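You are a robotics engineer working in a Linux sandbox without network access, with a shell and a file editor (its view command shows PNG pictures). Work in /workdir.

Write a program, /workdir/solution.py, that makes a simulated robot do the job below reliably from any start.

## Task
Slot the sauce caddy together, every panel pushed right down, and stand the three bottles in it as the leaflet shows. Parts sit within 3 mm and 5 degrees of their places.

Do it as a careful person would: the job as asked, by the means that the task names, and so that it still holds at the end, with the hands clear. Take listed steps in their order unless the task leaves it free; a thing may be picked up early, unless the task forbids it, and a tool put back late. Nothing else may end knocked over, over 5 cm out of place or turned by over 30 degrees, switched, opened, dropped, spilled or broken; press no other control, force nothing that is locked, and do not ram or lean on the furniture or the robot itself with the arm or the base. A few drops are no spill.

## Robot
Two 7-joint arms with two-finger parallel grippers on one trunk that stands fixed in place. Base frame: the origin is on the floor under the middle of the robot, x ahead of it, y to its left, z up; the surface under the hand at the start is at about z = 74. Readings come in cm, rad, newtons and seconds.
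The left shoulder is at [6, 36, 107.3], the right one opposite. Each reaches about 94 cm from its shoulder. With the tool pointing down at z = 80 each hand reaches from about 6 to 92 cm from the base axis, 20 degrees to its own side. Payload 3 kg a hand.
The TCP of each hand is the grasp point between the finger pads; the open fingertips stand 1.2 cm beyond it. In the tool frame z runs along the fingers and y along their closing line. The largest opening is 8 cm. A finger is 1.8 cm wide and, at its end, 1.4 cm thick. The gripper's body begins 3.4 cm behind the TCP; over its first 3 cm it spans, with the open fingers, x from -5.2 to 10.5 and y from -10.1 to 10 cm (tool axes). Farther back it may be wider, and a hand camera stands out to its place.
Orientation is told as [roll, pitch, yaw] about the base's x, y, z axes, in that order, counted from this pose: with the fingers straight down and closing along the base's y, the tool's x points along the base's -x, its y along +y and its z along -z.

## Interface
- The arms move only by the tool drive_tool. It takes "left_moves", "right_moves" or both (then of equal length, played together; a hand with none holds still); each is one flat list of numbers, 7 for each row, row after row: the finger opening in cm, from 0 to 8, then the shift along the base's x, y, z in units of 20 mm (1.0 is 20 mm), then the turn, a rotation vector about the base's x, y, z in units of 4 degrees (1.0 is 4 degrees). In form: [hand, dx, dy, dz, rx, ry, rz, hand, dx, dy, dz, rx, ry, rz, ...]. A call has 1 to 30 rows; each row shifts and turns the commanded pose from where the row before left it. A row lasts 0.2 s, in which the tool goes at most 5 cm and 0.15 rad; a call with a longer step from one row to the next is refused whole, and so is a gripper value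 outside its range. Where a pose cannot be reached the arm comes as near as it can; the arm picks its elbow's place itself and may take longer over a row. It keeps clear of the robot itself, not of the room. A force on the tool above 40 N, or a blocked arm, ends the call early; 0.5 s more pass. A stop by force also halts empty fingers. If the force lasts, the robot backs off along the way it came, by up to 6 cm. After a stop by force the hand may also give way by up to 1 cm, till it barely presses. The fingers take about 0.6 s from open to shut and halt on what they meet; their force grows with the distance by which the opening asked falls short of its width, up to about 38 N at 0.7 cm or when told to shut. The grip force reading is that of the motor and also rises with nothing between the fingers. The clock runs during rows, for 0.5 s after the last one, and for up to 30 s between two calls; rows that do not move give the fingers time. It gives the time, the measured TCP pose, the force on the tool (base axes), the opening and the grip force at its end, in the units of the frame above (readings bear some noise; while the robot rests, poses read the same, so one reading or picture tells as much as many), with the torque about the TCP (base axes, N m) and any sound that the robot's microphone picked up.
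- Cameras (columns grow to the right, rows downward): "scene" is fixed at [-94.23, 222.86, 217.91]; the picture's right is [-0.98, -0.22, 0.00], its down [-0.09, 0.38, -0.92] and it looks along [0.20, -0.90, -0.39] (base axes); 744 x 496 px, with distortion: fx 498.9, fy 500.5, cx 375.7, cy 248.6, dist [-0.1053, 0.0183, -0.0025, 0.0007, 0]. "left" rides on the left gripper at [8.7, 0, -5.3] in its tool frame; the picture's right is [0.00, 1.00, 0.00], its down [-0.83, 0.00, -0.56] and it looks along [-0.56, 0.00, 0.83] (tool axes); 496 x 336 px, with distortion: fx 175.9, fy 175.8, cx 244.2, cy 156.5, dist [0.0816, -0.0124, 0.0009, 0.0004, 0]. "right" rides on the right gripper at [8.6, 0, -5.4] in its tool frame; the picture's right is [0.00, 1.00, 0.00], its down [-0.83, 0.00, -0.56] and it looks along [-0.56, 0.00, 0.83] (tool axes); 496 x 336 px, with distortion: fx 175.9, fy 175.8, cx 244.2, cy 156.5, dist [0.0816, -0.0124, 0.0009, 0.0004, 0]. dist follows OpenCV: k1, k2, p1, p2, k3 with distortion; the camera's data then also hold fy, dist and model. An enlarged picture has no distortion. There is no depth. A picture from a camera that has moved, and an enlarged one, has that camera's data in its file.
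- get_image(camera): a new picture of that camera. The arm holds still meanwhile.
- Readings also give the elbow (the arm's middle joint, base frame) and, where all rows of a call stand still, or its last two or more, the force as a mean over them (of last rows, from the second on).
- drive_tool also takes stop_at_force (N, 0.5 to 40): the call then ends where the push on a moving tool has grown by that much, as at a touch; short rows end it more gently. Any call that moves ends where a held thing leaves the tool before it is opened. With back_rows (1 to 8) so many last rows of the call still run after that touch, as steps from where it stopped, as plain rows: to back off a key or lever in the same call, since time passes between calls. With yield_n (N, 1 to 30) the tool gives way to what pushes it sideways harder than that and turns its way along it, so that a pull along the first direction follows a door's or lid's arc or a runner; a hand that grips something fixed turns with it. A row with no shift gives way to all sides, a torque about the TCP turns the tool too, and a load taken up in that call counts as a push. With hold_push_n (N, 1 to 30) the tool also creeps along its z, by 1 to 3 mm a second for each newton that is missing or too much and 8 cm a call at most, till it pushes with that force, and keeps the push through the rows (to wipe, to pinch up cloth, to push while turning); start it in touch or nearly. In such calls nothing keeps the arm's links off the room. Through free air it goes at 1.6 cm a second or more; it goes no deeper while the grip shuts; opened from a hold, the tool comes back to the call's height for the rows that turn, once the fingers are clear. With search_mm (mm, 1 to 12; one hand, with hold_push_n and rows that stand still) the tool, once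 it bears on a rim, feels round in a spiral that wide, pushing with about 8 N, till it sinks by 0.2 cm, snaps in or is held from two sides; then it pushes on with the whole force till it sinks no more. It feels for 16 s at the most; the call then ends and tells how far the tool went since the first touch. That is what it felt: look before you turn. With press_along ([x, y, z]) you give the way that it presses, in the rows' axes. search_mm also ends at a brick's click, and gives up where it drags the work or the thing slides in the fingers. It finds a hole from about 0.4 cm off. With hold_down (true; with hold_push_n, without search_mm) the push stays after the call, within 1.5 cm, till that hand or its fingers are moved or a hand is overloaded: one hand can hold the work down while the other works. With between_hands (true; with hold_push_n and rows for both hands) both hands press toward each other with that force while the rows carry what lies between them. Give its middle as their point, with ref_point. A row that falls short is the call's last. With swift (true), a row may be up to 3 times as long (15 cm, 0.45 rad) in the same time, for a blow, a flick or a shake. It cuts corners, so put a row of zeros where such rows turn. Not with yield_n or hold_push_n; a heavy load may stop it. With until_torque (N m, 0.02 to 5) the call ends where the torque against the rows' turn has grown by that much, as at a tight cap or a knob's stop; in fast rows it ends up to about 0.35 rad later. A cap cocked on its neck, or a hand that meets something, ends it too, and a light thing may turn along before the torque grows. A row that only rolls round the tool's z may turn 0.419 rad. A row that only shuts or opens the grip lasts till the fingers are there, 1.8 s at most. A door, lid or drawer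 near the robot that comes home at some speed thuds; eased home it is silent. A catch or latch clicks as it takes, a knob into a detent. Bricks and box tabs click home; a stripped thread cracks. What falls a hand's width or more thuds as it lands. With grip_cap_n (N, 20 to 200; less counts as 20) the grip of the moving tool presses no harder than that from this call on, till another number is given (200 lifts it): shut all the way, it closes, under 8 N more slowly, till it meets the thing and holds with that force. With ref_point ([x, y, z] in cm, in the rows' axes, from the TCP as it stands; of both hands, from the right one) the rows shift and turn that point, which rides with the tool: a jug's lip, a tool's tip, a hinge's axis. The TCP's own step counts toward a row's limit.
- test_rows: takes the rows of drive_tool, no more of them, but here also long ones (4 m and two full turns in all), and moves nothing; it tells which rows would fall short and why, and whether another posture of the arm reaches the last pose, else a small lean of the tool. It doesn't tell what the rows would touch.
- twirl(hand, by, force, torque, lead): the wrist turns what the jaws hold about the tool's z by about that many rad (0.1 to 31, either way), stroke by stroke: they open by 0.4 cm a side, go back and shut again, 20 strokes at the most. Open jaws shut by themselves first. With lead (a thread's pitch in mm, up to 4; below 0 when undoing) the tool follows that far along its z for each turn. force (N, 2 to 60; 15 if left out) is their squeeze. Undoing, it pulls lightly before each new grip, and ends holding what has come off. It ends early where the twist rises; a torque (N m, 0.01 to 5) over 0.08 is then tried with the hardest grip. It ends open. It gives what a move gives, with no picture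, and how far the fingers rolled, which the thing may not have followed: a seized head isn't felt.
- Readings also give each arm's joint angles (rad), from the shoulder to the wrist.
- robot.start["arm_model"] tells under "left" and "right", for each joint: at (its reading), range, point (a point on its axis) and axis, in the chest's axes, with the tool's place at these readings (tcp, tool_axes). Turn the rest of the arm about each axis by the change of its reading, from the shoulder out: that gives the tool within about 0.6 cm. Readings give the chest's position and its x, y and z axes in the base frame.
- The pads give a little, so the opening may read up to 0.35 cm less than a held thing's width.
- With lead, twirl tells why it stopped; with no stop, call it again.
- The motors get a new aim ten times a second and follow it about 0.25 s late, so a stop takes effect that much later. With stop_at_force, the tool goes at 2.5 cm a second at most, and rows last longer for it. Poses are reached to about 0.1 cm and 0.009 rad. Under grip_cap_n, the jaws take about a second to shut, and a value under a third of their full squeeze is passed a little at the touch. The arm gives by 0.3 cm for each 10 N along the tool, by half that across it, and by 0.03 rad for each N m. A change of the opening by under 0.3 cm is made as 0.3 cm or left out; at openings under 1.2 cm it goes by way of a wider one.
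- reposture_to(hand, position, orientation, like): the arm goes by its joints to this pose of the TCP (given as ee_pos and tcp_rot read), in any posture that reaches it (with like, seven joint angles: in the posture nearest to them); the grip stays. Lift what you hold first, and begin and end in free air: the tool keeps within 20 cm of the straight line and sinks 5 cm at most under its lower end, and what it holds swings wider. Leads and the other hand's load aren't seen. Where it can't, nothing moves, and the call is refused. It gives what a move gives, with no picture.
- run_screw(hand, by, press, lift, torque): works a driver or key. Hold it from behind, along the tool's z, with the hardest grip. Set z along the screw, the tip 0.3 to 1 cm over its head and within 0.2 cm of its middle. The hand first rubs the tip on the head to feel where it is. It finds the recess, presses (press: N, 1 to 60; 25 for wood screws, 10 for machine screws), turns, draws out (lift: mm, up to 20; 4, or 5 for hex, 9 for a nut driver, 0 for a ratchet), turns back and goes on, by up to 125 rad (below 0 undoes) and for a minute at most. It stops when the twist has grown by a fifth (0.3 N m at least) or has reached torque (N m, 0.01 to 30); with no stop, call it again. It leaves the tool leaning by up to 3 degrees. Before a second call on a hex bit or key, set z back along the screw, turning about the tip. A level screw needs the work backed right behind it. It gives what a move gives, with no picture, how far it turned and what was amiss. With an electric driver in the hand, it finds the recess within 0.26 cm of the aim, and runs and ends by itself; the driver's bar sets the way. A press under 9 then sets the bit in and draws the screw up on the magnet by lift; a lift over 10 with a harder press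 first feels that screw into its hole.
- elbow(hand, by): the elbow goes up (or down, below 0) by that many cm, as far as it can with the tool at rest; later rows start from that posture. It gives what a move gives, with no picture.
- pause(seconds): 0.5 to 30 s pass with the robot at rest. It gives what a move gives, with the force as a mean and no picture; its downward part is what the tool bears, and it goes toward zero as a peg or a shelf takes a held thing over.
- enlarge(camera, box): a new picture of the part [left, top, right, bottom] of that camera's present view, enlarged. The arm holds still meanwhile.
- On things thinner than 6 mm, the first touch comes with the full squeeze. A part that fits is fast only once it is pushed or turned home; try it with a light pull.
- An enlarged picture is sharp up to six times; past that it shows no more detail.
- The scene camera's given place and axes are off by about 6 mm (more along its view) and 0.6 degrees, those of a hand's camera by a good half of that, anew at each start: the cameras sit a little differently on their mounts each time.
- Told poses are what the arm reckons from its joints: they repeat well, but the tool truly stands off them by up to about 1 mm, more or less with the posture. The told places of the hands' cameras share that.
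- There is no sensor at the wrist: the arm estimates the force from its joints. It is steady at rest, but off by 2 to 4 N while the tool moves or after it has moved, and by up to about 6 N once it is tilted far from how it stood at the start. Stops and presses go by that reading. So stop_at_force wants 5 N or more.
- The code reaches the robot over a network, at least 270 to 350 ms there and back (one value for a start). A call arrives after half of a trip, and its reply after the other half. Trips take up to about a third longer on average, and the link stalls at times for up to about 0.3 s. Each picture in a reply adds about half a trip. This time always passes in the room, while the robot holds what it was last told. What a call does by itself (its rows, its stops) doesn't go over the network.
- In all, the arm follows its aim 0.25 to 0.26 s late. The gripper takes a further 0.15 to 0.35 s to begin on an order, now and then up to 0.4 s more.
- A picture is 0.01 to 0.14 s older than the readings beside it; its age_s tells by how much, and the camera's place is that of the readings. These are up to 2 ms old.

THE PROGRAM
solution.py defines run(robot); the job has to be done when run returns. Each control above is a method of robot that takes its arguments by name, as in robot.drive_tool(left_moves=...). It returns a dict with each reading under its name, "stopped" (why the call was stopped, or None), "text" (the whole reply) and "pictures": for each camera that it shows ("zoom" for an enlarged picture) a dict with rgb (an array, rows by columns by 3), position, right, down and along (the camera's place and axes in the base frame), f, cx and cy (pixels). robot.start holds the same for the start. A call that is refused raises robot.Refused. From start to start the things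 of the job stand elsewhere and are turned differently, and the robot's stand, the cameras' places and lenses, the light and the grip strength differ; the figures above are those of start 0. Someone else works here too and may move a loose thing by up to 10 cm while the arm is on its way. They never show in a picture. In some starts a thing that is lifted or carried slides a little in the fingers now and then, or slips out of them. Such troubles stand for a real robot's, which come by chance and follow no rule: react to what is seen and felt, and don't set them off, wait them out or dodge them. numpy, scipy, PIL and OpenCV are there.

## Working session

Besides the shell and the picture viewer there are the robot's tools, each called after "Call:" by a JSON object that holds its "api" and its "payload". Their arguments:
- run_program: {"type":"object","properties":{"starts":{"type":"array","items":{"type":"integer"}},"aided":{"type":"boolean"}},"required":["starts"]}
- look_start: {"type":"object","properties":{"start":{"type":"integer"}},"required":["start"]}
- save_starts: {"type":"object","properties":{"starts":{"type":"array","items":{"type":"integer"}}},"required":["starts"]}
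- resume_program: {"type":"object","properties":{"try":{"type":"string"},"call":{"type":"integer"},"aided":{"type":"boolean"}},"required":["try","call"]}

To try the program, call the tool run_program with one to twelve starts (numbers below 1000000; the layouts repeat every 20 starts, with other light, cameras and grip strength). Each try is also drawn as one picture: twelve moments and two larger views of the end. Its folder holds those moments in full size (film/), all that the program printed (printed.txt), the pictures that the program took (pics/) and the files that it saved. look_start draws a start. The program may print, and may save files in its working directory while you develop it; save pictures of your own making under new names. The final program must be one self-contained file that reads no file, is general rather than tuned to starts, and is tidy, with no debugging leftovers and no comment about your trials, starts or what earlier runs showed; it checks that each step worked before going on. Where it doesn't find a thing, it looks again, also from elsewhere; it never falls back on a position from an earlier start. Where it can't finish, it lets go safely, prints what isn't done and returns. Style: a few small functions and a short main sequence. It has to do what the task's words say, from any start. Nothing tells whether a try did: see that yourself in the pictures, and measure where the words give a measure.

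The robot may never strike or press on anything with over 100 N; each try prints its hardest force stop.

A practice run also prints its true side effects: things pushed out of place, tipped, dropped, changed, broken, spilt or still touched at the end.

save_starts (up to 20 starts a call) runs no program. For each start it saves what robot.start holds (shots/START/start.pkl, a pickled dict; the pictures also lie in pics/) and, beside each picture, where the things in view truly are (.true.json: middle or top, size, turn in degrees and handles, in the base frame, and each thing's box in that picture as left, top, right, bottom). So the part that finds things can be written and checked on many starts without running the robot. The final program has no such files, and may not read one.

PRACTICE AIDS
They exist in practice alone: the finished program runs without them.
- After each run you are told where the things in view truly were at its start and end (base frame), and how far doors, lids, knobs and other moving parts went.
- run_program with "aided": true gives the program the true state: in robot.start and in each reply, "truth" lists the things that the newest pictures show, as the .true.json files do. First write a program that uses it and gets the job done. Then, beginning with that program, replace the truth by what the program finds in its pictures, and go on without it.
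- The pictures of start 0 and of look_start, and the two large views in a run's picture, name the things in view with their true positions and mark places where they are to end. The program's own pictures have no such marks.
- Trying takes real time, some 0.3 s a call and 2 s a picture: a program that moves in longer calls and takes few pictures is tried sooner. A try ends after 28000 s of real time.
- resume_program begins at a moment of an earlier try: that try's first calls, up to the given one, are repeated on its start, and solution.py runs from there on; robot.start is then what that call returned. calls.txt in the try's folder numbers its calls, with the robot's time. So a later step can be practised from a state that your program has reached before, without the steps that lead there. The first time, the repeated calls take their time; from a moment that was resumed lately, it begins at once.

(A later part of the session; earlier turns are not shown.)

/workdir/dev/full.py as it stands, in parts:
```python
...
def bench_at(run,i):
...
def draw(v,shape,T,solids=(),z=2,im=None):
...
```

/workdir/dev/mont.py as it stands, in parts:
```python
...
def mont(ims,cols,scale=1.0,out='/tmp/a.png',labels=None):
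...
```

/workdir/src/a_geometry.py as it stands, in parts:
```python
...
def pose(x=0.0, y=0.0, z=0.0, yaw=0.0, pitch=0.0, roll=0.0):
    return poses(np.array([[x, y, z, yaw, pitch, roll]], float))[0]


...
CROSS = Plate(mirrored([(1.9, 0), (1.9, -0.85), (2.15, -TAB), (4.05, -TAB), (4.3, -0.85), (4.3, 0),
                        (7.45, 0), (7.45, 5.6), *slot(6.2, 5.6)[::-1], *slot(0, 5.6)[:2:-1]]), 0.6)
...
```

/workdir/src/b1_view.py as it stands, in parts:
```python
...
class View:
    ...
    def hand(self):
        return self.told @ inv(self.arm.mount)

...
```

```bash
cd /workdir && grep -H "STOP" runs/021_*/log.txt | grep -v "as much as was asked" | sed 's/runs.021_//; s/.log.txt//' | sed 's/  */ /g' | cut -c1-250; echo; grep -H "  bottle" runs/021_*/log.txt | sed 's/runs.021_//; s/.log.txt//; s/  */ /g' | cut -c1-150
```

```text
start1:184|362 drive r 2 [ 62.53 -42.05 90.09] [95.28 -0.11 -0.11] F [-0.1, 0.5, -1.8] w 0.0 16.3 STOP stopped in row 2 (right hand): the held thing left the tool; the commanded pose is now the 
start11:100|200 drive l 2 [48.04 17.04 83.25] [-2.69 0.11 0. ] F [-0.7, -0.1, -1.0] w 0.0 16.5 STOP stopped in row 2 (left hand): the held thing left the tool; the commanded pose is now the 
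start11:154|316 drive l 10 {'stop_at_force': 14} [56.83 -2.09 82.32] [ 1.2 -0.11 -0.23] F [-0.7, -0.7, -0.2] w 0.0 0.0 STOP stopped in row 6 (left hand): the force on the tool passed its limit at 40 N (the readings 
start11:316|625 drive l 17 {'stop_at_force': 7} [56.58 1.32 87.45] [ 2.12 0.4 -0.11] F [-1.0, 1.1, -1.6] w 3.77 20.5 STOP stopped in row 17 (left hand): the force on the tool passed its limit at 40 N (the reading 
start11:340|684 drive l 2 [56.54 1.41 90.61] [-57.3 -0.23 0.11] F [-0.8, 1.2, -0.4] w 2.75 0.1 STOP stopped in row 2 (left hand): the held thing left the tool; the commanded pose is now the 
start11:344|690 drive l 18 [46.92 24.11 99.83] [-30.42 -0.4 0. ] F [-1.8, -0.9, -0.8] w 0.0 15.2 STOP stopped in row 9 (left hand): the held thing left the tool; the commanded pose is now the 
start12:229|439 drive r 2 [ 48.61 -29.46 82.49] [ 91.62 -14.9 -0.17] F [0.5, -0.5, 0.5] w 0.0 18.8 STOP stopped in row 2 (right hand): the held thing left the tool; the commanded pose is now the 
start14:72|162 drive l 2 [47.65 20.83 83.16] [-0.69 -0.23 0.11] F [-1.5, 0.9, -2.0] w 0.0 31.7 STOP stopped in row 2 (left hand): the held thing left the tool; the commanded pose is now the 
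start14:473|1035 drive l 17 [ 69.42 38.78 100.18] [-30.02 -15.07 -0.11] F [-1.2, 2.1, -0.2] w 0.0 33.9 STOP stopped in row 4 (left hand): the held thing left the tool; the commanded pose is now the 
start15:128|243 drive l 17 [55.39 -5.59 92.04] [-7.33 0.69 0. ] F [-0.5, -2.0, 0.9] w 0.0 33.8 STOP stopped in row 14 (left hand): the held thing left the tool; the commanded pose is now the [('heard', 'thud')]
start15:411|847 drive l 2 [58.79 1.4 90.49] [-57.58 -0.17 0.29] F [1.1, -3.0, 3.2] w 0.6 4.8 STOP stopped in row 2 (left hand): the held thing left the tool; the commanded pose is now the 
start15:414|851 drive r 1 [ 36.03 -50.03 107.85] [-0.11 0. -0.11] F [0.9, -1.7, -0.3] w 0.0 34.1 STOP stopped in row 1 (left hand): the held thing left the tool; the commanded pose is now the 
start2:196|386 drive l 18 [ 43.26 39.96 105.5 ] [-22. -0.92 0.11] F [0.2, -1.5, -1.4] w 0.0 23.3 STOP stopped in row 14 (left hand): the held thing left the tool; the commanded pose is now the [('heard', 'thud')]
start6:103|206 drive l 2 [71.51 -5.17 82.28] [-87.61 -0.11 -0.17] F [-1.7, 0.9, 1.3] w 0.0 17.2 STOP stopped in row 2 (left hand): the held thing left the tool; the commanded pose is now the 
start6:217|438 drive l 1 [77.74 -1.51 88.98] [-87.2 -11.63 -0.52] F [-2.7, 0.7, -1.0] w 0.0 17.7 STOP stopped in row 1 (left hand): the held thing left the tool; the commanded pose is now the 
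start6:369|728 drive l 2 [70.68 15.22 89.82] [-44.98 0.11 -0.29] F [-0.7, 1.0, -1.1] w 2.73 0.0 STOP stopped in row 2 (left hand): the held thing left the tool; the commanded pose is now the 
start6:397|787 drive l 7 [70.73 11.15 99.08] [14.09 17.76 0.17] F [-2.1, 1.0, 1.0] w 0.0 15.2 STOP stopped in row 4 (left hand): the held thing left the tool; the commanded pose is now the [('heard', 'thud')]
start6:526|1043 drive l 6 [ 70.44 15.04 103.1 ] [-45.09 -0.11 0. ] F [-0.8, 1.6, -1.6] w 1.83 0.1 STOP stopped in row 5 (left hand): the held thing left the tool; the commanded pose is now the [('heard', 'thud')]
start8:102|197 drive l 8 [52.4 17.03 84.11] [4.7 0.4 0.29] F [-1.0, 0.3, 0.9] w 0.0 26.6 STOP stopped in row 5 (left hand): the held thing left the tool; the commanded pose is now the 

start1:308|622 bottle [-6.87 -3.01 0.92 0. -0. 0. ] 0.87 0.24 [ 0.11 -0.02 -0.27] t0
start1:338|694 bottle [-6.84 -3.25 0.8 0. -0. 0. ] 0.85 0.18 [ 0.06 -0.15 -0.16] t0
start1:358|730 bottle [ 0.03 -3.07 0.87 0. -0. 0. ] 0.79 0.17 [ 0.18 -0.03 -0.21] t0
start1:378|766 bottle [ 6.99 -3.22 0.82 -0. -0. 0. ] 0.89 0.26 [ 0.1 -0.13 -0.21] t0
start1:409|846 bottle [ 6.84 -3.11 0.85 0. -0. 0. ] 0.83 0.15 [ 0.06 -0.19 -0.22] t0
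start11:319|628 bottle [-6.96 -3.05 0.91 -0. -0. 0. ] 0.88 0.27 [ 0.16 -0.02 -0.24] t0
start12:305|617 bottle [-6.98 -3.11 0.95 0. -0. 0. ] 0.83 0.31 [ 0.25 0.1 -0.23] t0
start12:333|678 bottle [-6.6 -3.15 0.92 0. -0. 0. ] 0.84 0.3 [ 0.14 -0.06 -0.21] t0
start12:361|742 bottle [-6.96 -3.04 0.95 -0. -0. 0. ] 0.82 0.31 [ 0.28 0.11 -0.26] t0
start12:389|802 bottle [-6.6 -3.14 0.91 -0. -0. 0. ] 0.78 0.29 [ 0.11 -0.04 -0.21] t0
start12:418|868 bottle [-6.84 -3.1 0.91 -0. -0. 0. ] 0.87 0.21 [ 0.24 0.13 -0.24] t0
start12:455|958 bottle [-0.19 -3.29 0.67 -0. -0. 0. ] 0.72 0.27 [ 0.26 0.12 -0.01] t0
start12:483|1022 bottle [ 0.04 -3.21 0.92 -0. -0. 0. ] 0.84 0.25 [ 0.28 0.1 -0.19] t0
start12:511|1083 bottle [-0.08 -3.2 0.95 -0. -0. 0. ] 0.8 0.28 [ 0.25 0.09 -0.27] t0
start12:539|1145 bottle [-0.01 -3.14 0.95 0. -0. 0. ] 0.82 0.25 [ 0.3 0.06 -0.24] t0
start13:285|559 bottle [-6.84 -3.14 0.91 0. -0. 0. ] 0.88 0.21 [ 0.15 -0.05 -0.36] t0
start13:323|629 bottle [ 0.03 -3.14 0.91 0. -0. 0. ] 0.79 0.22 [ 0.27 0.04 -0.32] t0
start13:344|665 bottle [ 6.83 -3.21 0.85 0. -0. 0. ] 0.86 0.19 [ 0.02 -0.02 -0.28] t0
start14:321|664 bottle [-6.8 -2.82 0.7 0. -0. 0. ] 0.7 0.28 [0.07 0.13 0.13] t0
start14:351|739 bottle [-6.7 -2.62 0.86 0. -0. 0. ] 0.75 0.51 [ 0.04 0. -0.05] t0
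start14:382|815 bottle [-6.75 -2.73 0.89 0. -0. 0. ] 0.81 0.42 [-0.02 -0.08 -0.07] t0
start14:430|939 bottle [-6.63 -3.18 0.84 -0. -0. 0. ] 0.68 0.23 [-0.04 -0. -0.04] t0
start14:461|1015 bottle [-6.7 -3.2 0.84 -0. -0. 0. ] 0.78 0.2 [ 0.03 -0.06 -0.05] t0
start14:541|1176 bottle [ 0.1 -2.93 0.73 0. -0. 0. ] 0.66 0.2 [0.01 0.27 0.08] t0
start14:561|1211 bottle [ 6.89 -3.07 0.88 0. -0. 0. ] 0.86 0.2 [ 0.08 0.09 -0.09] t0
start15:360|718 bottle [-6.73 -3.09 0.93 0. -0. 0. ] 0.84 0.24 [ 0.09 0.01 -0.15] t0
start15:390|791 bottle [-7.36 -3.02 0.91 0. -0. 0. ] 0.82 0.61 [-0.07 0. -0.1 ] t0
start15:463|958 bottle [-6.87 -3.63 0.89 0. -0. 0. ] 0.83 0.56 [ 0.13 0.02 -0.18] t0
start17:281|557 bottle [-6.79 -2.65 0.85 -0. -0. 0. ] 0.76 0.47 [ 0.13 0.16 -0.11] t0
start17:311|632 bottle [-6.72 -3.19 0.83 0. -0. 0. ] 0.81 0.18 [ 0.19 0.19 -0.11] t0
start17:331|670 bottle [ 0.02 -3.04 0.86 0. -0. 0. ] 0.81 0.17 [ 0.11 0.34 -0.12] t0
start17:351|706 bottle [ 6.74 -3.13 0.94 0. -0. 0. ] 0.79 0.25 [ 0.18 0.21 -0.17] t0
start17:381|784 bottle [ 6.96 -3.02 0.89 -0. -0. 0. ] 0.8 0.26 [ 0.01 0.01 -0.21] t0
start17:409|850 bottle [ 6.82 -3.07 0.94 0. -0. 0. ] 0.83 0.24 [ 0.04 0.06 -0.23] t0
start17:437|916 bottle [ 6.88 -3.11 0.91 0. -0. 0. ] 0.81 0.23 [ 0.02 -0.01 -0.2 ] t0
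start17:465|981 bottle [ 6.94 -3.12 0.88 -0. -0. 0. ] 0.81 0.23 [ 0.08 0.01 -0.19] t0
start19:283|540 bottle [-6.97 -3.1 0.85 -0. -0. 0. ] 0.85 0.23 [-0.08 -0.09 -0.25] t0
start19:314|613 bottle [-6.86 -3.21 0.82 0. -0. 0. ] 0.84 0.17 [-0.08 -0.07 -0.17] t0
start19:334|650 bottle [ 0. -2.98 0.89 -0. -0. 0. ] 0.86 0.23 [ 0.01 -0.11 -0.26] t0
start19:363|719 bottle [-0.08 -3.23 0.9 -0. -0. 0. ] 0.82 0.25 [ 0.26 0.13 -0.35] t0
start19:391|783 bottle [-0.03 -3.31 0.91 -0. -0. 0. ] 0.86 0.3 [ 0.03 0.18 -0.34] t0
start19:419|846 bottle [ 0.04 -3.16 0.91 -0. -0. 0. ] 0.86 0.22 [ 0.2 0.06 -0.28] t0
start19:447|911 bottle [ 0.03 -3.21 0.9 -0. -0. 0. ] 0.93 0.23 [ 0.26 0. -0.24] t0
```

```bash
cd /workdir && cat > dev/seg.sh <<'EOF'
#!/bin/bash
# seg.sh RUN FROM TO : compact log between call numbers
awk -F'|' -v a=$2 -v b=$3 '$1+0>=a && $1+0<=b' /workdir/runs/$1/log.txt | grep -v "  pic \|  review" | sed "s/  */ /g; s/\[ /[/g; s/ \]/]/g; s/{'stop_at_force': \([0-9]*\)}/f\1/; s/STOP stopped in row \([0-9]*\) ([a-z ]*): the force on the tool changed.*/TOUCH\1/; s/STOP stopped in row \([0-9]*\) ([a-z ]*): the held thing left[^[]*/LEFT\1 /; s/drive //" | cut -c1-${4:-190}
EOF
chmod +x dev/seg.sh; dev/seg.sh 021_start6 94 112; echo; dev/seg.sh 021_start6 205 222; echo;  dev/seg.sh 021_start6 360 400
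```

```text
94|191 pick view [55.94 19.54 75.92 -6.56 -0. 0.] 0.86 true [-0.14 0.06 0.03] t0
95|194 l 4 f8 [55.82 19.48 81.2] [-6.7 -0.11 0.] F [-2.9, 0.2, 0.9] w 2.6 0.1 
96|196 l 5 f6 [55.8 19.49 80.15] [-6.82 -0.11 0.] F [-2.5, 0.6, 0.6] w 2.6 0.1 
97|198 l 4 [55.82 19.5 80.16] [-6.7 -0.11 0.] F [-2.3, 1.1, 0.7] w 0.61 21.9 
98|198 held [0.06 0. -4.19 0.05 0.04 -0.] 0.84 true [-0.1 -0.01 -0.01] t0
99|200 l 2 [55.83 19.48 83.17] [-6.7 -0.11 0.] F [-0.9, 0.5, -1.0] w 0.61 22.0 
99|200 seat 1.51
100|200 carry 9.69 2.91
101|204 l 13 [71.6 -5.12 88.83] [-88.24 0. -0.29] F [-2.3, 0.0, 0.4] w 0.61 22.1 
102|204 held [0.06 0.01 -4.19 -0. -0.03 0.] 0.84 true [-0.15 -0.07 0.] t0
102|204 floor [68.28 -5.33 74.62 -177.37 -0. 0.] 0.8
103|206 l 2 [71.51 -5.17 82.28] [-87.61 -0.11 -0.17] F [-1.7, 0.9, 1.3] w 0.0 17.2 LEFT2 
103|206 TROUBLE the left hand was stopped on its way
104|208 l 4 [71.51 -5.16 82.28] [-87.61 -0.11 -0.17] F [-1.8, 0.7, 0.7] w 0.0 17.0 
105|210 l 7 [71.57 -5.15 92.58] [-87.61 -0.11 -0.17] F [-0.7, -0.1, -0.4] w 0.0 16.6 
106|211 r 1 [36.1 -49.97 107.81] [-0.17 0. 0.] F [0.4, -0.3, 1.7] w 8.0 0.0 
107|217 l 22 [35.87 50.07 107.84] [0. 0. -0.11] F [-1.6, 0.5, 0.9] w 0.0 17.4 
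109|220 r 13 [47.07 -13.97 105.99] [-0.11 4.81 0.] F [1.7, -0.9, -0.9] w 8.0 0.1 
112|223 r 7 [51.07 0.05 105.88] [-0.23 4.93 -0.17] F [1.1, -1.3, -0.2] w 8.0 0.1 

205|406 r 1 [35.87 -49.93 107.88] [0.11 -0.23 0.29] F [0.2, -0.9, 0.9] w 0.0 17.6 
206|408 l 10 [35.9 50.04 108.01] [0.11 0.11 -0.4] F [-0.7, 0.2, -2.2] w 0.61 22.3 
208|412 r 13 [46.87 -13.93 105.91] [-0.11 4.81 0.52] F [-1.3, -1.7, 0.3] w 0.0 17.6 
211|415 r 7 [50.84 0.02 105.86] [0.17 4.87 0.29] F [0.1, -1.7, 1.1] w 0.0 17.1 
212|415 find_caddy [67.85 -5.18 74.61 -177.27 -0. 0.] 0.78
213|430 r 17 [35.83 -49.88 107.84] [0.23 0. 0.52] F [0.8, -1.7, 1.4] w 0.0 17.8 
214|431 r 1 [36.05 -50.07 107.94] [-0.34 0. -0.06] F [2.4, -2.7, 0.5] w 0.0 16.6 
214|431 seat 2.66
215|431 carry 9.69 2.5
216|437 l 21 [77.72 -1.55 89.09] [-87.32 -11.63 -0.4] F [-2.8, 1.0, -0.1] w 0.0 7.7 
217|438 l 1 [77.74 -1.51 88.98] [-87.2 -11.63 -0.52] F [-2.7, 0.7, -1.0] w 0.0 17.7 LEFT1 
217|438 TROUBLE the left hand was stopped on its way
218|439 l 4 [77.73 -1.51 88.98] [-87.2 -11.63 -0.52] F [-2.7, 0.7, -1.0] w 0.0 16.8 
219|440 l 3 [77.72 -1.53 92.85] [-87.2 -11.63 -0.63] F [-0.5, 1.7, -0.5] w 0.0 17.8 
220|442 r 1 [36.08 -50.02 107.93] [-0.34 0. -0.06] F [0.6, -1.4, 0.7] w 0.0 17.7 
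221|447 l 22 [35.93 50.05 107.8] [-0.11 0. 0.06] F [-1.3, 1.3, -1.3] w 0.0 17.7 

360|714 plan ketchup bottle left 1.57 grip [0. 0. 11.95 0. -0. 0.] pick [70.54 15.17 86.86 -45. -0. 0.] place [74.42 -1.72 87.22 -86.96 -0. 0.] 71 71
361|717 l 4 [70.48 15.09 96.85] [-44.98 0.46 0.] F [-2.0, 0.8, -0.9] w 5.92 0.1 
362|717 pick view [70.72 15.16 74.78 -45. -0. 0.] 0.74 true [-0.22 0.04 0.07] t0
363|720 l 3 [70.62 15.06 90.89] [-45.09 -0.11 0.11] F [-1.3, 1.2, 0.4] w 5.92 0.1 
364|720 pick view [70.7 15.19 74.88 -45. -0. 0.] 0.75 true [-0.2 0.01 -0.03] t0
365|722 l 4 f8 [70.6 15.15 87.81] [-44.98 -0.11 0.11] F [-0.7, 2.0, 1.4] w 5.92 0.1 
366|724 l 5 f6 [70.6 15.13 86.81] [-44.98 -0.11 0.11] F [-1.2, 1.5, 1.2] w 5.92 0.0 
367|726 l 4 [70.61 15.15 86.82] [-44.98 -0.11 0.] F [-0.9, 1.7, 1.1] w 3.74 22.0 
368|726 held [-0.15 0.03 -11.62 -0.37 -0.74 0.01] 0.58 true [0. -0.18 -0.23] t0
369|728 l 2 [70.68 15.22 89.82] [-44.98 0.11 -0.29] F [-0.7, 1.0, -1.1] w 2.73 0.0 LEFT2 
369|728 TROUBLE the left hand was stopped on its way
370|730 l 4 [70.67 15.2 89.82] [-44.98 0.11 -0.17] F [-1.1, 0.9, -0.8] w 0.61 21.4 
371|731 l 2 [70.74 15.21 92.62] [-44.98 0.11 -0.29] F [-1.6, 1.2, -3.3] w 0.61 21.8 
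372|732 r 1 [35.97 -50.1 107.91] [0. 0.17 0.29] F [1.1, 0.1, 0.8] w 0.0 17.3 
373|736 l 17 [35.99 49.97 107.97] [-0.17 -0.11 0.11] F [-0.2, 0.8, -3.1] w 0.61 22.1 
375|740 r 13 [46.97 -14.11 105.9] [0.11 5.21 0.52] F [1.2, -0.9, 1.7] w 0.0 17.2 
378|743 r 7 [50.96 -0.12 105.96] [0.11 5.21 0.52] F [-0.7, -1.1, 0.3] w 0.0 17.4 
379|743 find_caddy [67.83 -5.21 74.46 -176.67 -0. 0.] 0.78
380|767 r 17 [35.92 -50.07 107.84] [0.17 0.17 0.52] F [0.0, -1.4, 1.1] w 0.0 18.0 
382|771 l 18 [60.5 3.46 95.89] [15.01 -9.91 0.11] F [-3.0, 1.3, -2.7] w 0.61 22.4 
385|774 l 6 [58.46 15.44 95.96] [0. -9.91 0.23] F [-1.1, 0.7, -1.4] w 0.59 22.0 
388|777 l 6 [60.49 27.47 95.97] [-14.9 -9.8 0.11] F [-1.1, 0.8, -1.7] w 0.59 21.5 
391|781 l 9 [74.52 27.41 97.88] [-44.81 14.84 0.29] F [-1.7, 0.7, -1.1] w 0.59 22.1 
394|784 l 9 [70.22 16.14 100.] [-0.17 20.23 0.] F [-1.5, 1.6, -1.2] w 0.55 22.0 
397|787 l 7 [70.73 11.15 99.08] [14.09 17.76 0.17] F [-2.1, 1.0, 1.0] w 0.0 15.2 LEFT4 [('heard', 'thud')]
397|787 TROUBLE the left hand was stopped on its way
398|788 l 1 [70.72 11.15 99.05] [13.98 17.76 0.17] F [-2.2, 1.0, 0.8] w 0.0 15.7 
399|789 r 1 [35.95 -50.04 107.84] [0.17 0.17 0.4] F [1.1, -0.6, 0.8] w 0.0 17.0 
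400|793 l 18 [35.97 50.04 107.91] [0. 0.11 -0.11] F [-2.0, 0.7, -0.6] w 0.0 15.9 
```

```bash
cd /workdir && dev/seg.sh 021_start2 183 197; echo; grep -n "TROUBLE" runs/021_start12/log.txt runs/021_start6/log.txt runs/021_start13/log.txt | cut -d: -f1,3 | cut -c10-90; dev/seg.sh 021_start6 196 204 230
```

```text
183|361 l 5 f9 [66.67 7.72 82.72] [-92.59 -4.13 0.52] F [-1.5, -0.1, -0.2] w 0.53 30.2 TOUCH3
184|368 l 29 [66.63 7.71 82.73] [-92.65 -4.18 0.29] F [-2.0, 0.0, 4.8] w 0.53 29.8 
185|369 l 5 f9 [66.61 7.67 82.71] [-92.59 -4.18 0.29] F [-1.4, 0.2, -1.5] w 0.53 29.7 TOUCH3
185|369 left 2.21
186|370 l 1 [66.63 7.78 83.54] [-92.13 -4.18 0.23] F [0.1, 0.8, -1.5] w 0.53 29.9 
187|370 held [-1.67 0.03 -5.5 0.63 3.76 -0.05] 0.55 true [-0.08 -1.38 -0.57] t3
187|370 floor [56.45 9. 74.54 178.14 -0. 0.] 0.78
188|373 l 1 [66.54 7.37 82.7] [-92.13 -3.78 0.29] F [-1.2, 0.5, 7.0] w 0.53 29.7 
189|374 l 1 [66.62 7.34 82.72] [-92.59 -3.78 -0.11] F [-1.6, 1.8, 10.9] w 0.53 29.8 
190|375 l 1 [66.63 7.34 82.71] [-92.7 -3.84 0.23] F [-1.7, 1.7, 16.2] w 0.53 29.9 
191|376 l 1 [66.63 7.33 82.71] [-92.7 -3.84 0.29] F [-1.4, 2.2, 21.4] w 0.53 30.2 
191|376 TROUBLE the left hand does not get where it should
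192|377 l 4 [66.64 7.32 82.71] [-92.7 -3.78 0.4] F [-1.3, 2.0, 21.4] w 0.53 30.3 
193|380 l 11 [66.4 7.38 96.93] [-92.19 -3.78 -0.11] F [-0.7, 0.3, -2.0] w 0.53 29.7 
194|381 l 1 [66.62 7.45 98.02] [-92.76 -3.61 0.4] F [-0.7, -0.8, -0.6] w 0.53 30.3 
195|382 r 1 [35.99 -49.91 108.09] [0.11 0.29 -0.23] F [0.9, -0.4, 0.3] w 8.0 0.0 
196|386 l 18 [43.26 39.96 105.5] [-22. -0.92 0.11] F [0.2, -1.5, -1.4] w 0.0 23.3 LEFT14 [('heard', 'thud')]
196|386 TROUBLE the left hand was stopped on its way
197|388 l 4 [43.25 39.99 105.49] [-22. -0.92 0.11] F [-0.8, -1.3, -1.3] w 0.0 23.7 [('heard', 'thud')]

start12/log.txt:229|439 TROUBLE the right hand was stopped on its way
start12/log.txt:305|617 TROUBLE the ketchup bottle stands 3 mm off its place
start12/log.txt:333|678 TROUBLE the ketchup bottle stands 3 mm off its place
start12/log.txt:361|742 TROUBLE the ketchup bottle stands 3 mm off its place
start12/log.txt:389|802 TROUBLE the ketchup bottle stands 3 mm off its place
start12/log.txt:434|898 TROUBLE the left hand does not get where it should
start12/log.txt:455|958 TROUBLE the mustard bottle stands 3 mm off its place
start12/log.txt:483|1022 TROUBLE the mustard bottle stands 3 mm off its place
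start12/log.txt:511|1083 TROUBLE the mustard bottle stands 3 mm off its place
start12/log.txt:539|1145 TROUBLE the mustard bottle stands 2 mm off its place
start6/log.txt:103|206 TROUBLE the left hand was stopped on its way
start6/log.txt:202|401 TROUBLE the hands find no way to pass the end panel on
start6/log.txt:217|438 TROUBLE the left hand was stopped on its way
start6/log.txt:369|728 TROUBLE the left hand was stopped on its way
start6/log.txt:397|787 TROUBLE the left hand was stopped on its way
start6/log.txt:505|988 TROUBLE neither hand gets the ketchup bottle to its place
start6/log.txt:526|1043 TROUBLE the left hand was stopped on its way
start6/log.txt:601|1183 TROUBLE the ketchup bottle slipped out of the fingers
start13/log.txt:207|394 TROUBLE the hands find no way to pass the side rail on
196|394 l 4 f8 [54.42 33.63 81.25] [-6.7 -11.69 -0.57] F [-1.9, 2.5, -0.3] w 2.6 0.0 
197|395 l 5 f6 [54.41 33.68 80.25] [-6.7 -11.69 -0.57] F [-1.6, 2.2, 0.1] w 2.6 0.1 
198|398 l 4 [54.41 33.66 80.27] [-6.7 -11.69 -0.57] F [-1.6, 2.1, 0.2] w 0.61 21.7 
199|398 held [2.18 0.02 -4.81 0.15 11.88 -0.02] 0.88 true [-0.12 0.03 0.08] t1
200|399 l 2 [54.44 33.65 83.3] [-6.7 -11.69 -0.57] F [-1.7, 1.7, -2.2] w 0.61 22.2 
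200|399 seat inf
201|401 l 4 [54.39 33.67 96.85] [-6.7 -11.69 -0.57] F [-1.8, 1.2, -2.0] w 0.61 21.6 
202|401 held [2.2 0.01 -4.82 0.2 11.84 -0.03] 0.91 true [-0.11 0. -0.01] t1
202|401 TROUBLE the hands find no way to pass the end panel on
203|404 l 4 [54.39 33.68 96.83] [-6.7 -11.69 -0.57] F [-1.9, 1.2, -1.6] w 0.61 22.1 
204|404 l 1 [54.39 33.68 96.83] [-6.7 -11.69 -0.57] F [-2.0, 1.3, -1.5] w 0.61 22.2 
```

```bash
cd /workdir && dev/seg.sh 021_start2 168 182 200; echo; dev/seg.sh 021_start12 428 435 200; echo; dev/seg.sh 021_start13 198 207 200; dev/seg.sh 021_start6 191 191 200; grep -c . runs/021_start2/log.txt; ls runs/021_start2/pics | sed -n 38,46p
```

```text
168|332 l 5 f9 [66.62 7.63 82.85] [-92.19 0.4 -0.52] F [1.9, -1.1, -0.1] w 0.53 29.6 TOUCH3
168|332 left 2.01
169|333 l 1 [66.6 7.8 83.92] [-92.19 0.52 0.11] F [0.4, 0.2, -2.3] w 0.53 29.5 
170|333 held [-1.15 0.03 -5.83 0.54 1.69 -0.04] 0.59 true [-0.02 -1.11 -0.47] t2
170|333 floor [56.46 9. 74.54 178.16 -0. 0.] 0.77
171|335 l 1 [66.53 7.74 82.84] [-92.3 -1.49 0.63] F [-2.4, -0.1, 0.4] w 0.53 30.1 
171|335 aim [66.58 7.7 81.1 -92.38 -1.69 0.06] off [-0.06 0.01 1.74 0.09 0.19 0.58]
172|336 l 6 f7 [66.56 7.71 82.83] [-92.19 -1.6 0.52] F [-1.2, 0.5, -2.3] w 0.53 29.7 TOUCH2
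173|340 l 17 [66.52 7.77 82.81] [-92.3 -1.6 0.4] F [-1.4, 0.4, 4.3] w 0.53 30.0 
174|342 l 5 f9 [66.64 7.73 82.8] [-92.3 -1.6 0.4] F [0.3, 0.0, -0.9] w 0.53 30.5 TOUCH3
175|349 l 29 [66.51 7.74 82.73] [-92.3 -1.6 0.4] F [-1.6, 0.2, 4.5] w 0.53 29.7 
176|350 l 5 f9 [66.6 7.73 82.72] [-92.19 -1.6 0.29] F [-0.8, 0.1, -0.4] w 0.53 30.2 TOUCH3
176|350 left 2.12
177|351 l 1 [66.45 7.81 83.7] [-92.3 -1.72 0.] F [-0.9, 0.3, -1.4] w 0.53 30.3 
178|351 held [-1.39 0.03 -5.65 0.56 4.03 -0.03] 0.61 true [-0.06 -1.21 -0.59] t2
178|351 floor [56.49 9. 74.57 178.13 -0. 0.] 0.79
179|353 l 1 [66.54 7.69 82.83] [-92.59 -3.78 -0.11] F [-1.6, -1.2, 4.6] w 0.53 30.2 
180|354 l 1 [66.62 7.63 82.74] [-92.48 -4.01 0.46] F [-2.2, -1.5, 8.8] w 0.53 30.5 
180|354 aim [66.6 7.68 81. -92.43 -4.03 0.06] off [0.05 0.06 1.75 -0.02 0.01 0.39]
181|356 l 6 f7 [66.66 7.7 82.73] [-92.59 -4.18 0.4] F [-1.1, 0.4, -1.0] w 0.53 30.1 TOUCH3
182|360 l 17 [66.56 7.71 82.71] [-92.59 -4.13 0.52] F [-2.1, 0.3, 5.0] w 0.53 30.4 

428|886 l 2 [53.09 59.54 79.5] [92.42 35.01 0.11] F [-0.5, 2.1, -1.5] w 3.73 23.5 
429|893 l 30 [53.37 53.3 103.52] [-0.8 -54.32 0.57] F [-1.2, 0.7, -3.2] w 3.73 24.5 
430|893 held [-9.56 -0.12 -7.19 0.35 53.16 0.04] 0.81 true [0.18 0.05 -0.03] t1
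431|895 l 5 [53.23 53.32 94.67] [-1.15 -53.29 0.52] F [0.5, 1.6, -2.6] w 3.73 24.3 
432|896 l 2 [53.21 53.31 94.41] [-1.15 -53.29 0.4] F [0.5, 1.6, -2.0] w 3.73 23.9 
433|897 l 2 [53.13 53.29 94.2] [-0.4 -52.88 -0.4] F [0.2, 1.5, -1.1] w 3.73 23.7 
434|898 l 2 [53.14 53.29 93.95] [-0.4 -52.77 -0.52] F [-0.6, 1.6, -0.5] w 3.73 23.6 
434|898 TROUBLE the left hand does not get where it should
435|900 l 4 [53.14 53.29 93.96] [-0.4 -52.77 -0.4] F [-0.6, 1.5, -0.4] w 3.73 24.1 

198|381 pick view [40. -30.63 74.89 -114.19 -0. 0.] 0.96 true [0. 0.03 0.01] t0
199|383 r 4 [43.36 -22.99 83.79] [-113.79 -14.9 0.23] F [0.4, 0.0, -1.4] w 2.6 0.1 
200|383 pick view [40.01 -30.62 74.89 -114.18 -0. 0.] 0.94 true [-0.01 0.02 0.01] t0
201|386 r 4 f8 [43.3 -22.89 80.53] [-113.79 -14.78 0.23] F [-0.5, -0.7, -1.7] w 2.6 0.0 
202|388 r 5 f6 [43.33 -22.91 79.66] [-113.9 -14.84 0.29] F [-0.9, 0.6, -2.2] w 2.6 0.1 
203|390 r 4 [43.32 -22.91 79.67] [-113.9 -14.73 0.17] F [-1.6, 0.9, -1.9] w 0.6 39.0 
204|390 held [7.82 0.08 -7.18 0.35 13.93 0.03] 0.85 true [0.24 0.9 0.21] t0
205|392 r 2 [43.36 -22.88 82.58] [-113.79 -14.73 0.17] F [1.0, 1.6, -3.2] w 0.6 39.0 
205|392 seat inf
206|394 r 5 [43.28 -22.95 96.68] [-113.9 -14.73 0.17] F [0.1, 0.4, -2.6] w 0.6 39.0 
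207|394 held [6.95 0.05 -6.74 0.28 14.52 0.] 0.87 true [-0.06 0.11 -0.02] t0
207|394 TROUBLE the hands find no way to pass the side rail on
191|383 plan end panel left 3.39 grip [-3.1 0. 4.3 0. -12. 0.] pick [54.4 33.64 80.22 -6.52 -12. 0.] place [78.03 -1.68 79.68 -87.17 -12. 0.] 60 17
616
061_left.png
064_left.json
064_left.png
068_left.json
068_left.png
072_left.json
072_left.png
075_left.json
075_left.png
```

```bash
cd /workdir && dev/seg.sh 021_start2 148 167 160 | grep -v " [lr] [0-9]* f"; cat dev/mont.py dev/off.py dev/full.py | head -90
```

```text
148|290 plan end panel left 0.46 grip [0. 0. 4.3 0. -0. 0.] pick [46.65 36.55 80.12 1.47 -0. 0.] place [66.85 8.64 79.5 -91.86 -0. 0.] 72 72
149|296 l 16 [46.58 36.54 92.51] [1.6 -0.11 -0.4] F [-0.6, -0.2, -0.7] w 2.6 0.0 
150|296 pick view [46.74 37.05 75.82 0.56 -0. 0.] 0.72 true [0.06 -0.05 0.13] t0
151|298 l 4 [46.67 36.94 84.25] [0.57 0. -0.29] F [0.5, 0.6, 0.7] w 2.6 0.0 
152|298 pick view [46.75 37.06 75.82 0.55 -0. 0.] 0.78 true [0.05 -0.06 0.13] t0
155|305 l 4 [46.67 36.99 80.17] [0.57 0. -0.4] F [-1.4, -1.5, -0.4] w 0.61 29.9 
156|305 held [0.04 0.09 -4.27 0.04 -0.03 -0.03] 0.8 true [0.09 -0.08 0.14] t0
157|307 l 2 [46.67 37.01 83.08] [0.69 0. -0.4] F [-0.2, 1.0, -1.7] w 0.53 29.2 
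157|307 seat 0.3
158|307 carry 12.81 2.37
159|311 l 15 [66.75 8.68 92.04] [-91.79 -0.06 -0.29] F [-1.1, 0.3, -1.5] w 0.53 30.6 
160|311 held [-0.69 0.1 -5.23 0.38 -1.91 -0.03] 0.61 true [-0.04 -0.77 -1.35] t1
160|311 floor [56.48 9.04 74.51 177.98 -0. 0.] 0.75
161|314 l 3 [66.58 7.84 83.06] [-92.19 1.89 -0.23] F [1.2, 0.7, 1.7] w 0.53 30.2 
162|314 held [-0.93 0.06 -6.13 0.41 -0.45 -0.03] 0.65 true [-0.05 -1.1 -0.38] t1
162|314 floor [56.48 8.98 74.52 178.2 -0. 0.] 0.79
163|317 l 1 [66.62 7.71 83.05] [-92.19 0.63 -0.4] F [-0.2, 0.4, 2.0] w 0.53 29.8 
163|317 aim [66.58 7.69 81.34 -92.21 0.45 0.03] off [-0.04 -0.01 1.72 0.02 0.18 -0.43]
165|322 l 17 [66.58 7.69 83.02] [-92.19 0.4 -0.4] F [-1.0, 1.2, 3.9] w 0.53 30.0 
167|330 l 29 [66.57 7.65 82.86] [-92.19 0.4 -0.4] F [0.3, -0.2, 3.4] w 0.53 29.9 
import sys,pickle,cv2,numpy as np
def mont(ims,cols,scale=1.0,out='/tmp/a.png',labels=None):
    ims=[cv2.resize(i,None,fx=scale,fy=scale,interpolation=cv2.INTER_CUBIC if scale>1 else cv2.INTER_AREA) for i in ims]
    H=max(i.shape[0] for i in ims);W=max(i.shape[1] for i in ims)
    rows=(len(ims)+cols-1)//cols
    M=np.zeros((rows*H,cols*W,3),np.uint8)
    for k,i in enumerate(ims):
        r,c=divmod(k,cols); M[r*H:r*H+i.shape[0],c*W:c*W+i.shape[1]]=i
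        if labels: cv2.putText(M,str(labels[k]),(c*W+3,r*H+14),cv2.FONT_HERSHEY_SIMPLEX,.45,(0,255,0),1)
    cv2.imwrite(out,M[:,:,::-1])
if __name__=='__main__':
    L=pickle.load(open(sys.argv[1],'rb'))
    idx=eval(sys.argv[2]) if len(sys.argv)>2 and sys.argv[2]!='-' else range(len(L))
    cols=int(sys.argv[3]) if len(sys.argv)>3 else 3
    sc=float(sys.argv[4]) if len(sys.argv)>4 else 1
    mont([L[i]['rgb'] for i in idx],cols,sc,labels=['%d %s'%(i,L[i].get('tag','')) for i in idx])
import pickle,sys,time,glob
_src=''.join(open('/workdir/src/'+f).read() for f in ('a_geometry.py','b1_view.py','b2_search.py'))
exec(_src)
sys.path.insert(0,'/workdir/dev')
from mont import mont
np.set_printoptions(precision=2,suppress=True,linewidth=200)
class FA:
    def __init__(s,h): s.side=h; s.camera_error=np.eye(4); s.mounts=[]; s.wood=np.array([.21,-.29])
    @property
    def mount(s): return pose(*np.median(s.mounts,axis=0))
def load(run):
    L=pickle.load(open(glob.glob('/workdir/runs/'+run+'*/log.pkl')[0] if not run.endswith('.pkl') else run,'rb')); arms={h:FA(h) for h in('left','right')}; V=[]
    for p in L:
        h=p['hand']; a=arms[h]; st=p['st']; a.width=st[h+'_grip_width']; a.measured=pose(*st[h+'_ee_pos'],*np.degrees(st[h+'_tcp_rot'])[::-1])
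        v=View(p,a); v.p=p; v.m=a.measured; a.mounts.append(six(inv(a.measured)@v.told)); V.append(v)
    return V,arms
def draw(v,shape,T,solids=(),z=2,im=None):
    if im is None: im=cv2.resize(v.p['rgb'],None,fx=z,fy=z,interpolation=cv2.INTER_CUBIC)
    o=Outline(v,shape,T,list(solids),4)
    if len(o.points)==0: return im
    off,w=o.offsets()
    for p,a,b in zip(o.pixels,off,w):
        cv2.circle(im,tuple(np.rint((p+.5)*z-.5).astype(int)),1,(0,255,0) if b>.4 and abs(a)<1.2 else (255,0,255),-1)
    return im
def true_parts(V):
    D={}
    for v in V:
        for t in v.p['truth']: D[(t['name'],tuple(np.round(t['centre'],0)))]=t
    return list(D.values())
def true_pose(t):
    n=t['name']; c=t['centre']; y=t['yaw']
    if n=='caddy floor': return FLOOR,pose(*c,y)
    if n in('divider panel','end panel'): return CROSS,pose(c[0],c[1],c[2]-2.25,y+90)
    if n=='side rail': return RAIL,pose(c[0],c[1],c[2]-2.8,y)
    if n=='handle panel': return HANDLE,pose(c[0],c[1],c[2]-6.6,y)
    if 'bottle' in n and t['tilt']<10: return BOTTLE,pose(c[0],c[1],c[2]-7.25)
    return None,None
def drop_case(run):
    import re
    d=glob.glob('/workdir/runs/'+run)[0]; log=open(d+'/log.txt').read()
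    m=re.search(r'DATA from (\d+) \[\s*(\S+)\s+(\S+?)\s*\]',log)
    if not m or 'INDUCED' not in log and 'left the tool' not in log: return None
    V,arms=load(d+'/log.pkl'); V=V[int(m[1]):]; st=V[0].p['state']
    for h,a in arms.items(): a.camera_error=st['arms'][h]['camera_error']; a.wood=st['arms'][h]['wood']
    known=[(CROSS if 'end' in p['name'] or 'div' in p['name'] else RAIL if 'rail' in p['name'] else HANDLE if 'handle' in p['name'] else BOTTLE, st['floor']@p['seat'] if p['placed'] else p['pose']) for p in st['parts'] if p['placed'] or p['pose'] is not None]
    name=[p['name'] for p in st['parts'] if not p['placed']][0]
    T={}
    for v in V:
        for t in v.p['truth']:
            if t['name']==name: T[tuple(np.round(t['centre']))]=t
    t=max(T.values(),key=lambda t:min(norm(np.array(t['centre'])-apply(K,[(0,0,2.25)])[0]) for s,K in known))
    return dict(V=V,st=st,known=known,name=name,true=t,at=np.array([float(m[2]),float(m[3])]))
import pickle,glob,sys,time,re
exec(''.join(open(f).read() for f in sorted(glob.glob('/workdir/src/*.py'))))
sys.path.insert(0,'/workdir/dev')
from mont import mont
np.set_printoptions(precision=2,suppress=True,linewidth=200)
def dbg(*a): print(*[six(x) if isinstance(x,np.ndarray) and x.shape==(4,4) else round(float(x),2) if isinstance(x,(float,np.floating)) else x for x in a])
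def true(*a): return ''
class FakeRobot:
    start=pickle.load(open('/workdir/shots/0/start.pkl','rb'))
Arm.reaches=lambda s,*g: True
Bench.use=lambda s,a: a
def bench_at(run,i):
    L=pickle.load(open(glob.glob('/workdir/runs/'+run+'/log.pkl')[0],'rb')); st=L[i]['state']
    b=Bench(FakeRobot); b.floor=st['floor']; b.table=st['table']; b.leaflet=[(LEAFLET,T) for T in st['leaflet']]
    for p,q in zip(b.parts,st['parts']): p.pose=q['pose']; p.placed=q['placed']
    for h,a in b.arms.items(): s=st['arms'][h]; a.camera_error=s['camera_error']; a.wood=s['wood']; a.mounts=[six(s['mount'])]; a.aim=s['aim']
    V=[]
    for p in L:
        a=b.arms[p['hand']]; a.note(p['st']); v=View(p,a); v.p=p; V.append(v)
    return b,V
def draw(v,shape,T,solids=(),z=2,im=None):
    if im is None: im=cv2.resize(v.p['rgb'],None,fx=z,fy=z,interpolation=cv2.INTER_CUBIC)
```

```bash
cd /workdir && cat > /tmp/t1.py <<'EOF'
exec(open('/workdir/dev/full.py').read())
b,V=bench_at('021_start2',30)
idx=[i for i,v in enumerate(V) if v.p['tag'] in('c156','c160','c162','c187')]
print(idx)
ims=[]
for i,h in zip(idx,[(0.04,0.09,-4.27,0.04,-0.03),(-0.69,0.1,-5.23,0.38,-1.91),(-0.93,0.06,-6.13,0.41,-0.45),(-1.67,0.03,-5.5,0.63,3.76)]):
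    v=V[i]; ims.append(draw(v,CROSS,v.hand@pose(*h))[100:,100:900])
    print([t for t in v.p['truth'] if t['name']=='end panel'][-1:])
mont(ims,2,0.8)
EOF
python3 /tmp/t1.py | cut -c1-300
```

```text
[37, 38, 39, 42]
[{'name': 'end panel', 'centre': [46.8, 37.0, 78.3], 'size': [0.6, 15.0, 6.7], 'yaw': -89.0, 'tilt': 0, 'foot_top_z': [74.9, 81.6]}]
[{'name': 'end panel', 'centre': [66.7, 8.7, 87.6], 'size': [0.6, 15.0, 6.7], 'yaw': 178.0, 'tilt': 1, 'foot_top_z': [84.2, 91.0]}]
[{'name': 'end panel', 'centre': [66.5, 7.8, 78.8], 'size': [0.6, 15.0, 6.7], 'yaw': 178.0, 'tilt': 1, 'foot_top_z': [75.4, 82.1]}]
[{'name': 'end panel', 'centre': [66.5, 7.7, 79.6], 'size': [0.6, 15.0, 6.7], 'yaw': 178.0, 'tilt': 3, 'foot_top_z': [76.2, 82.9]}]
```

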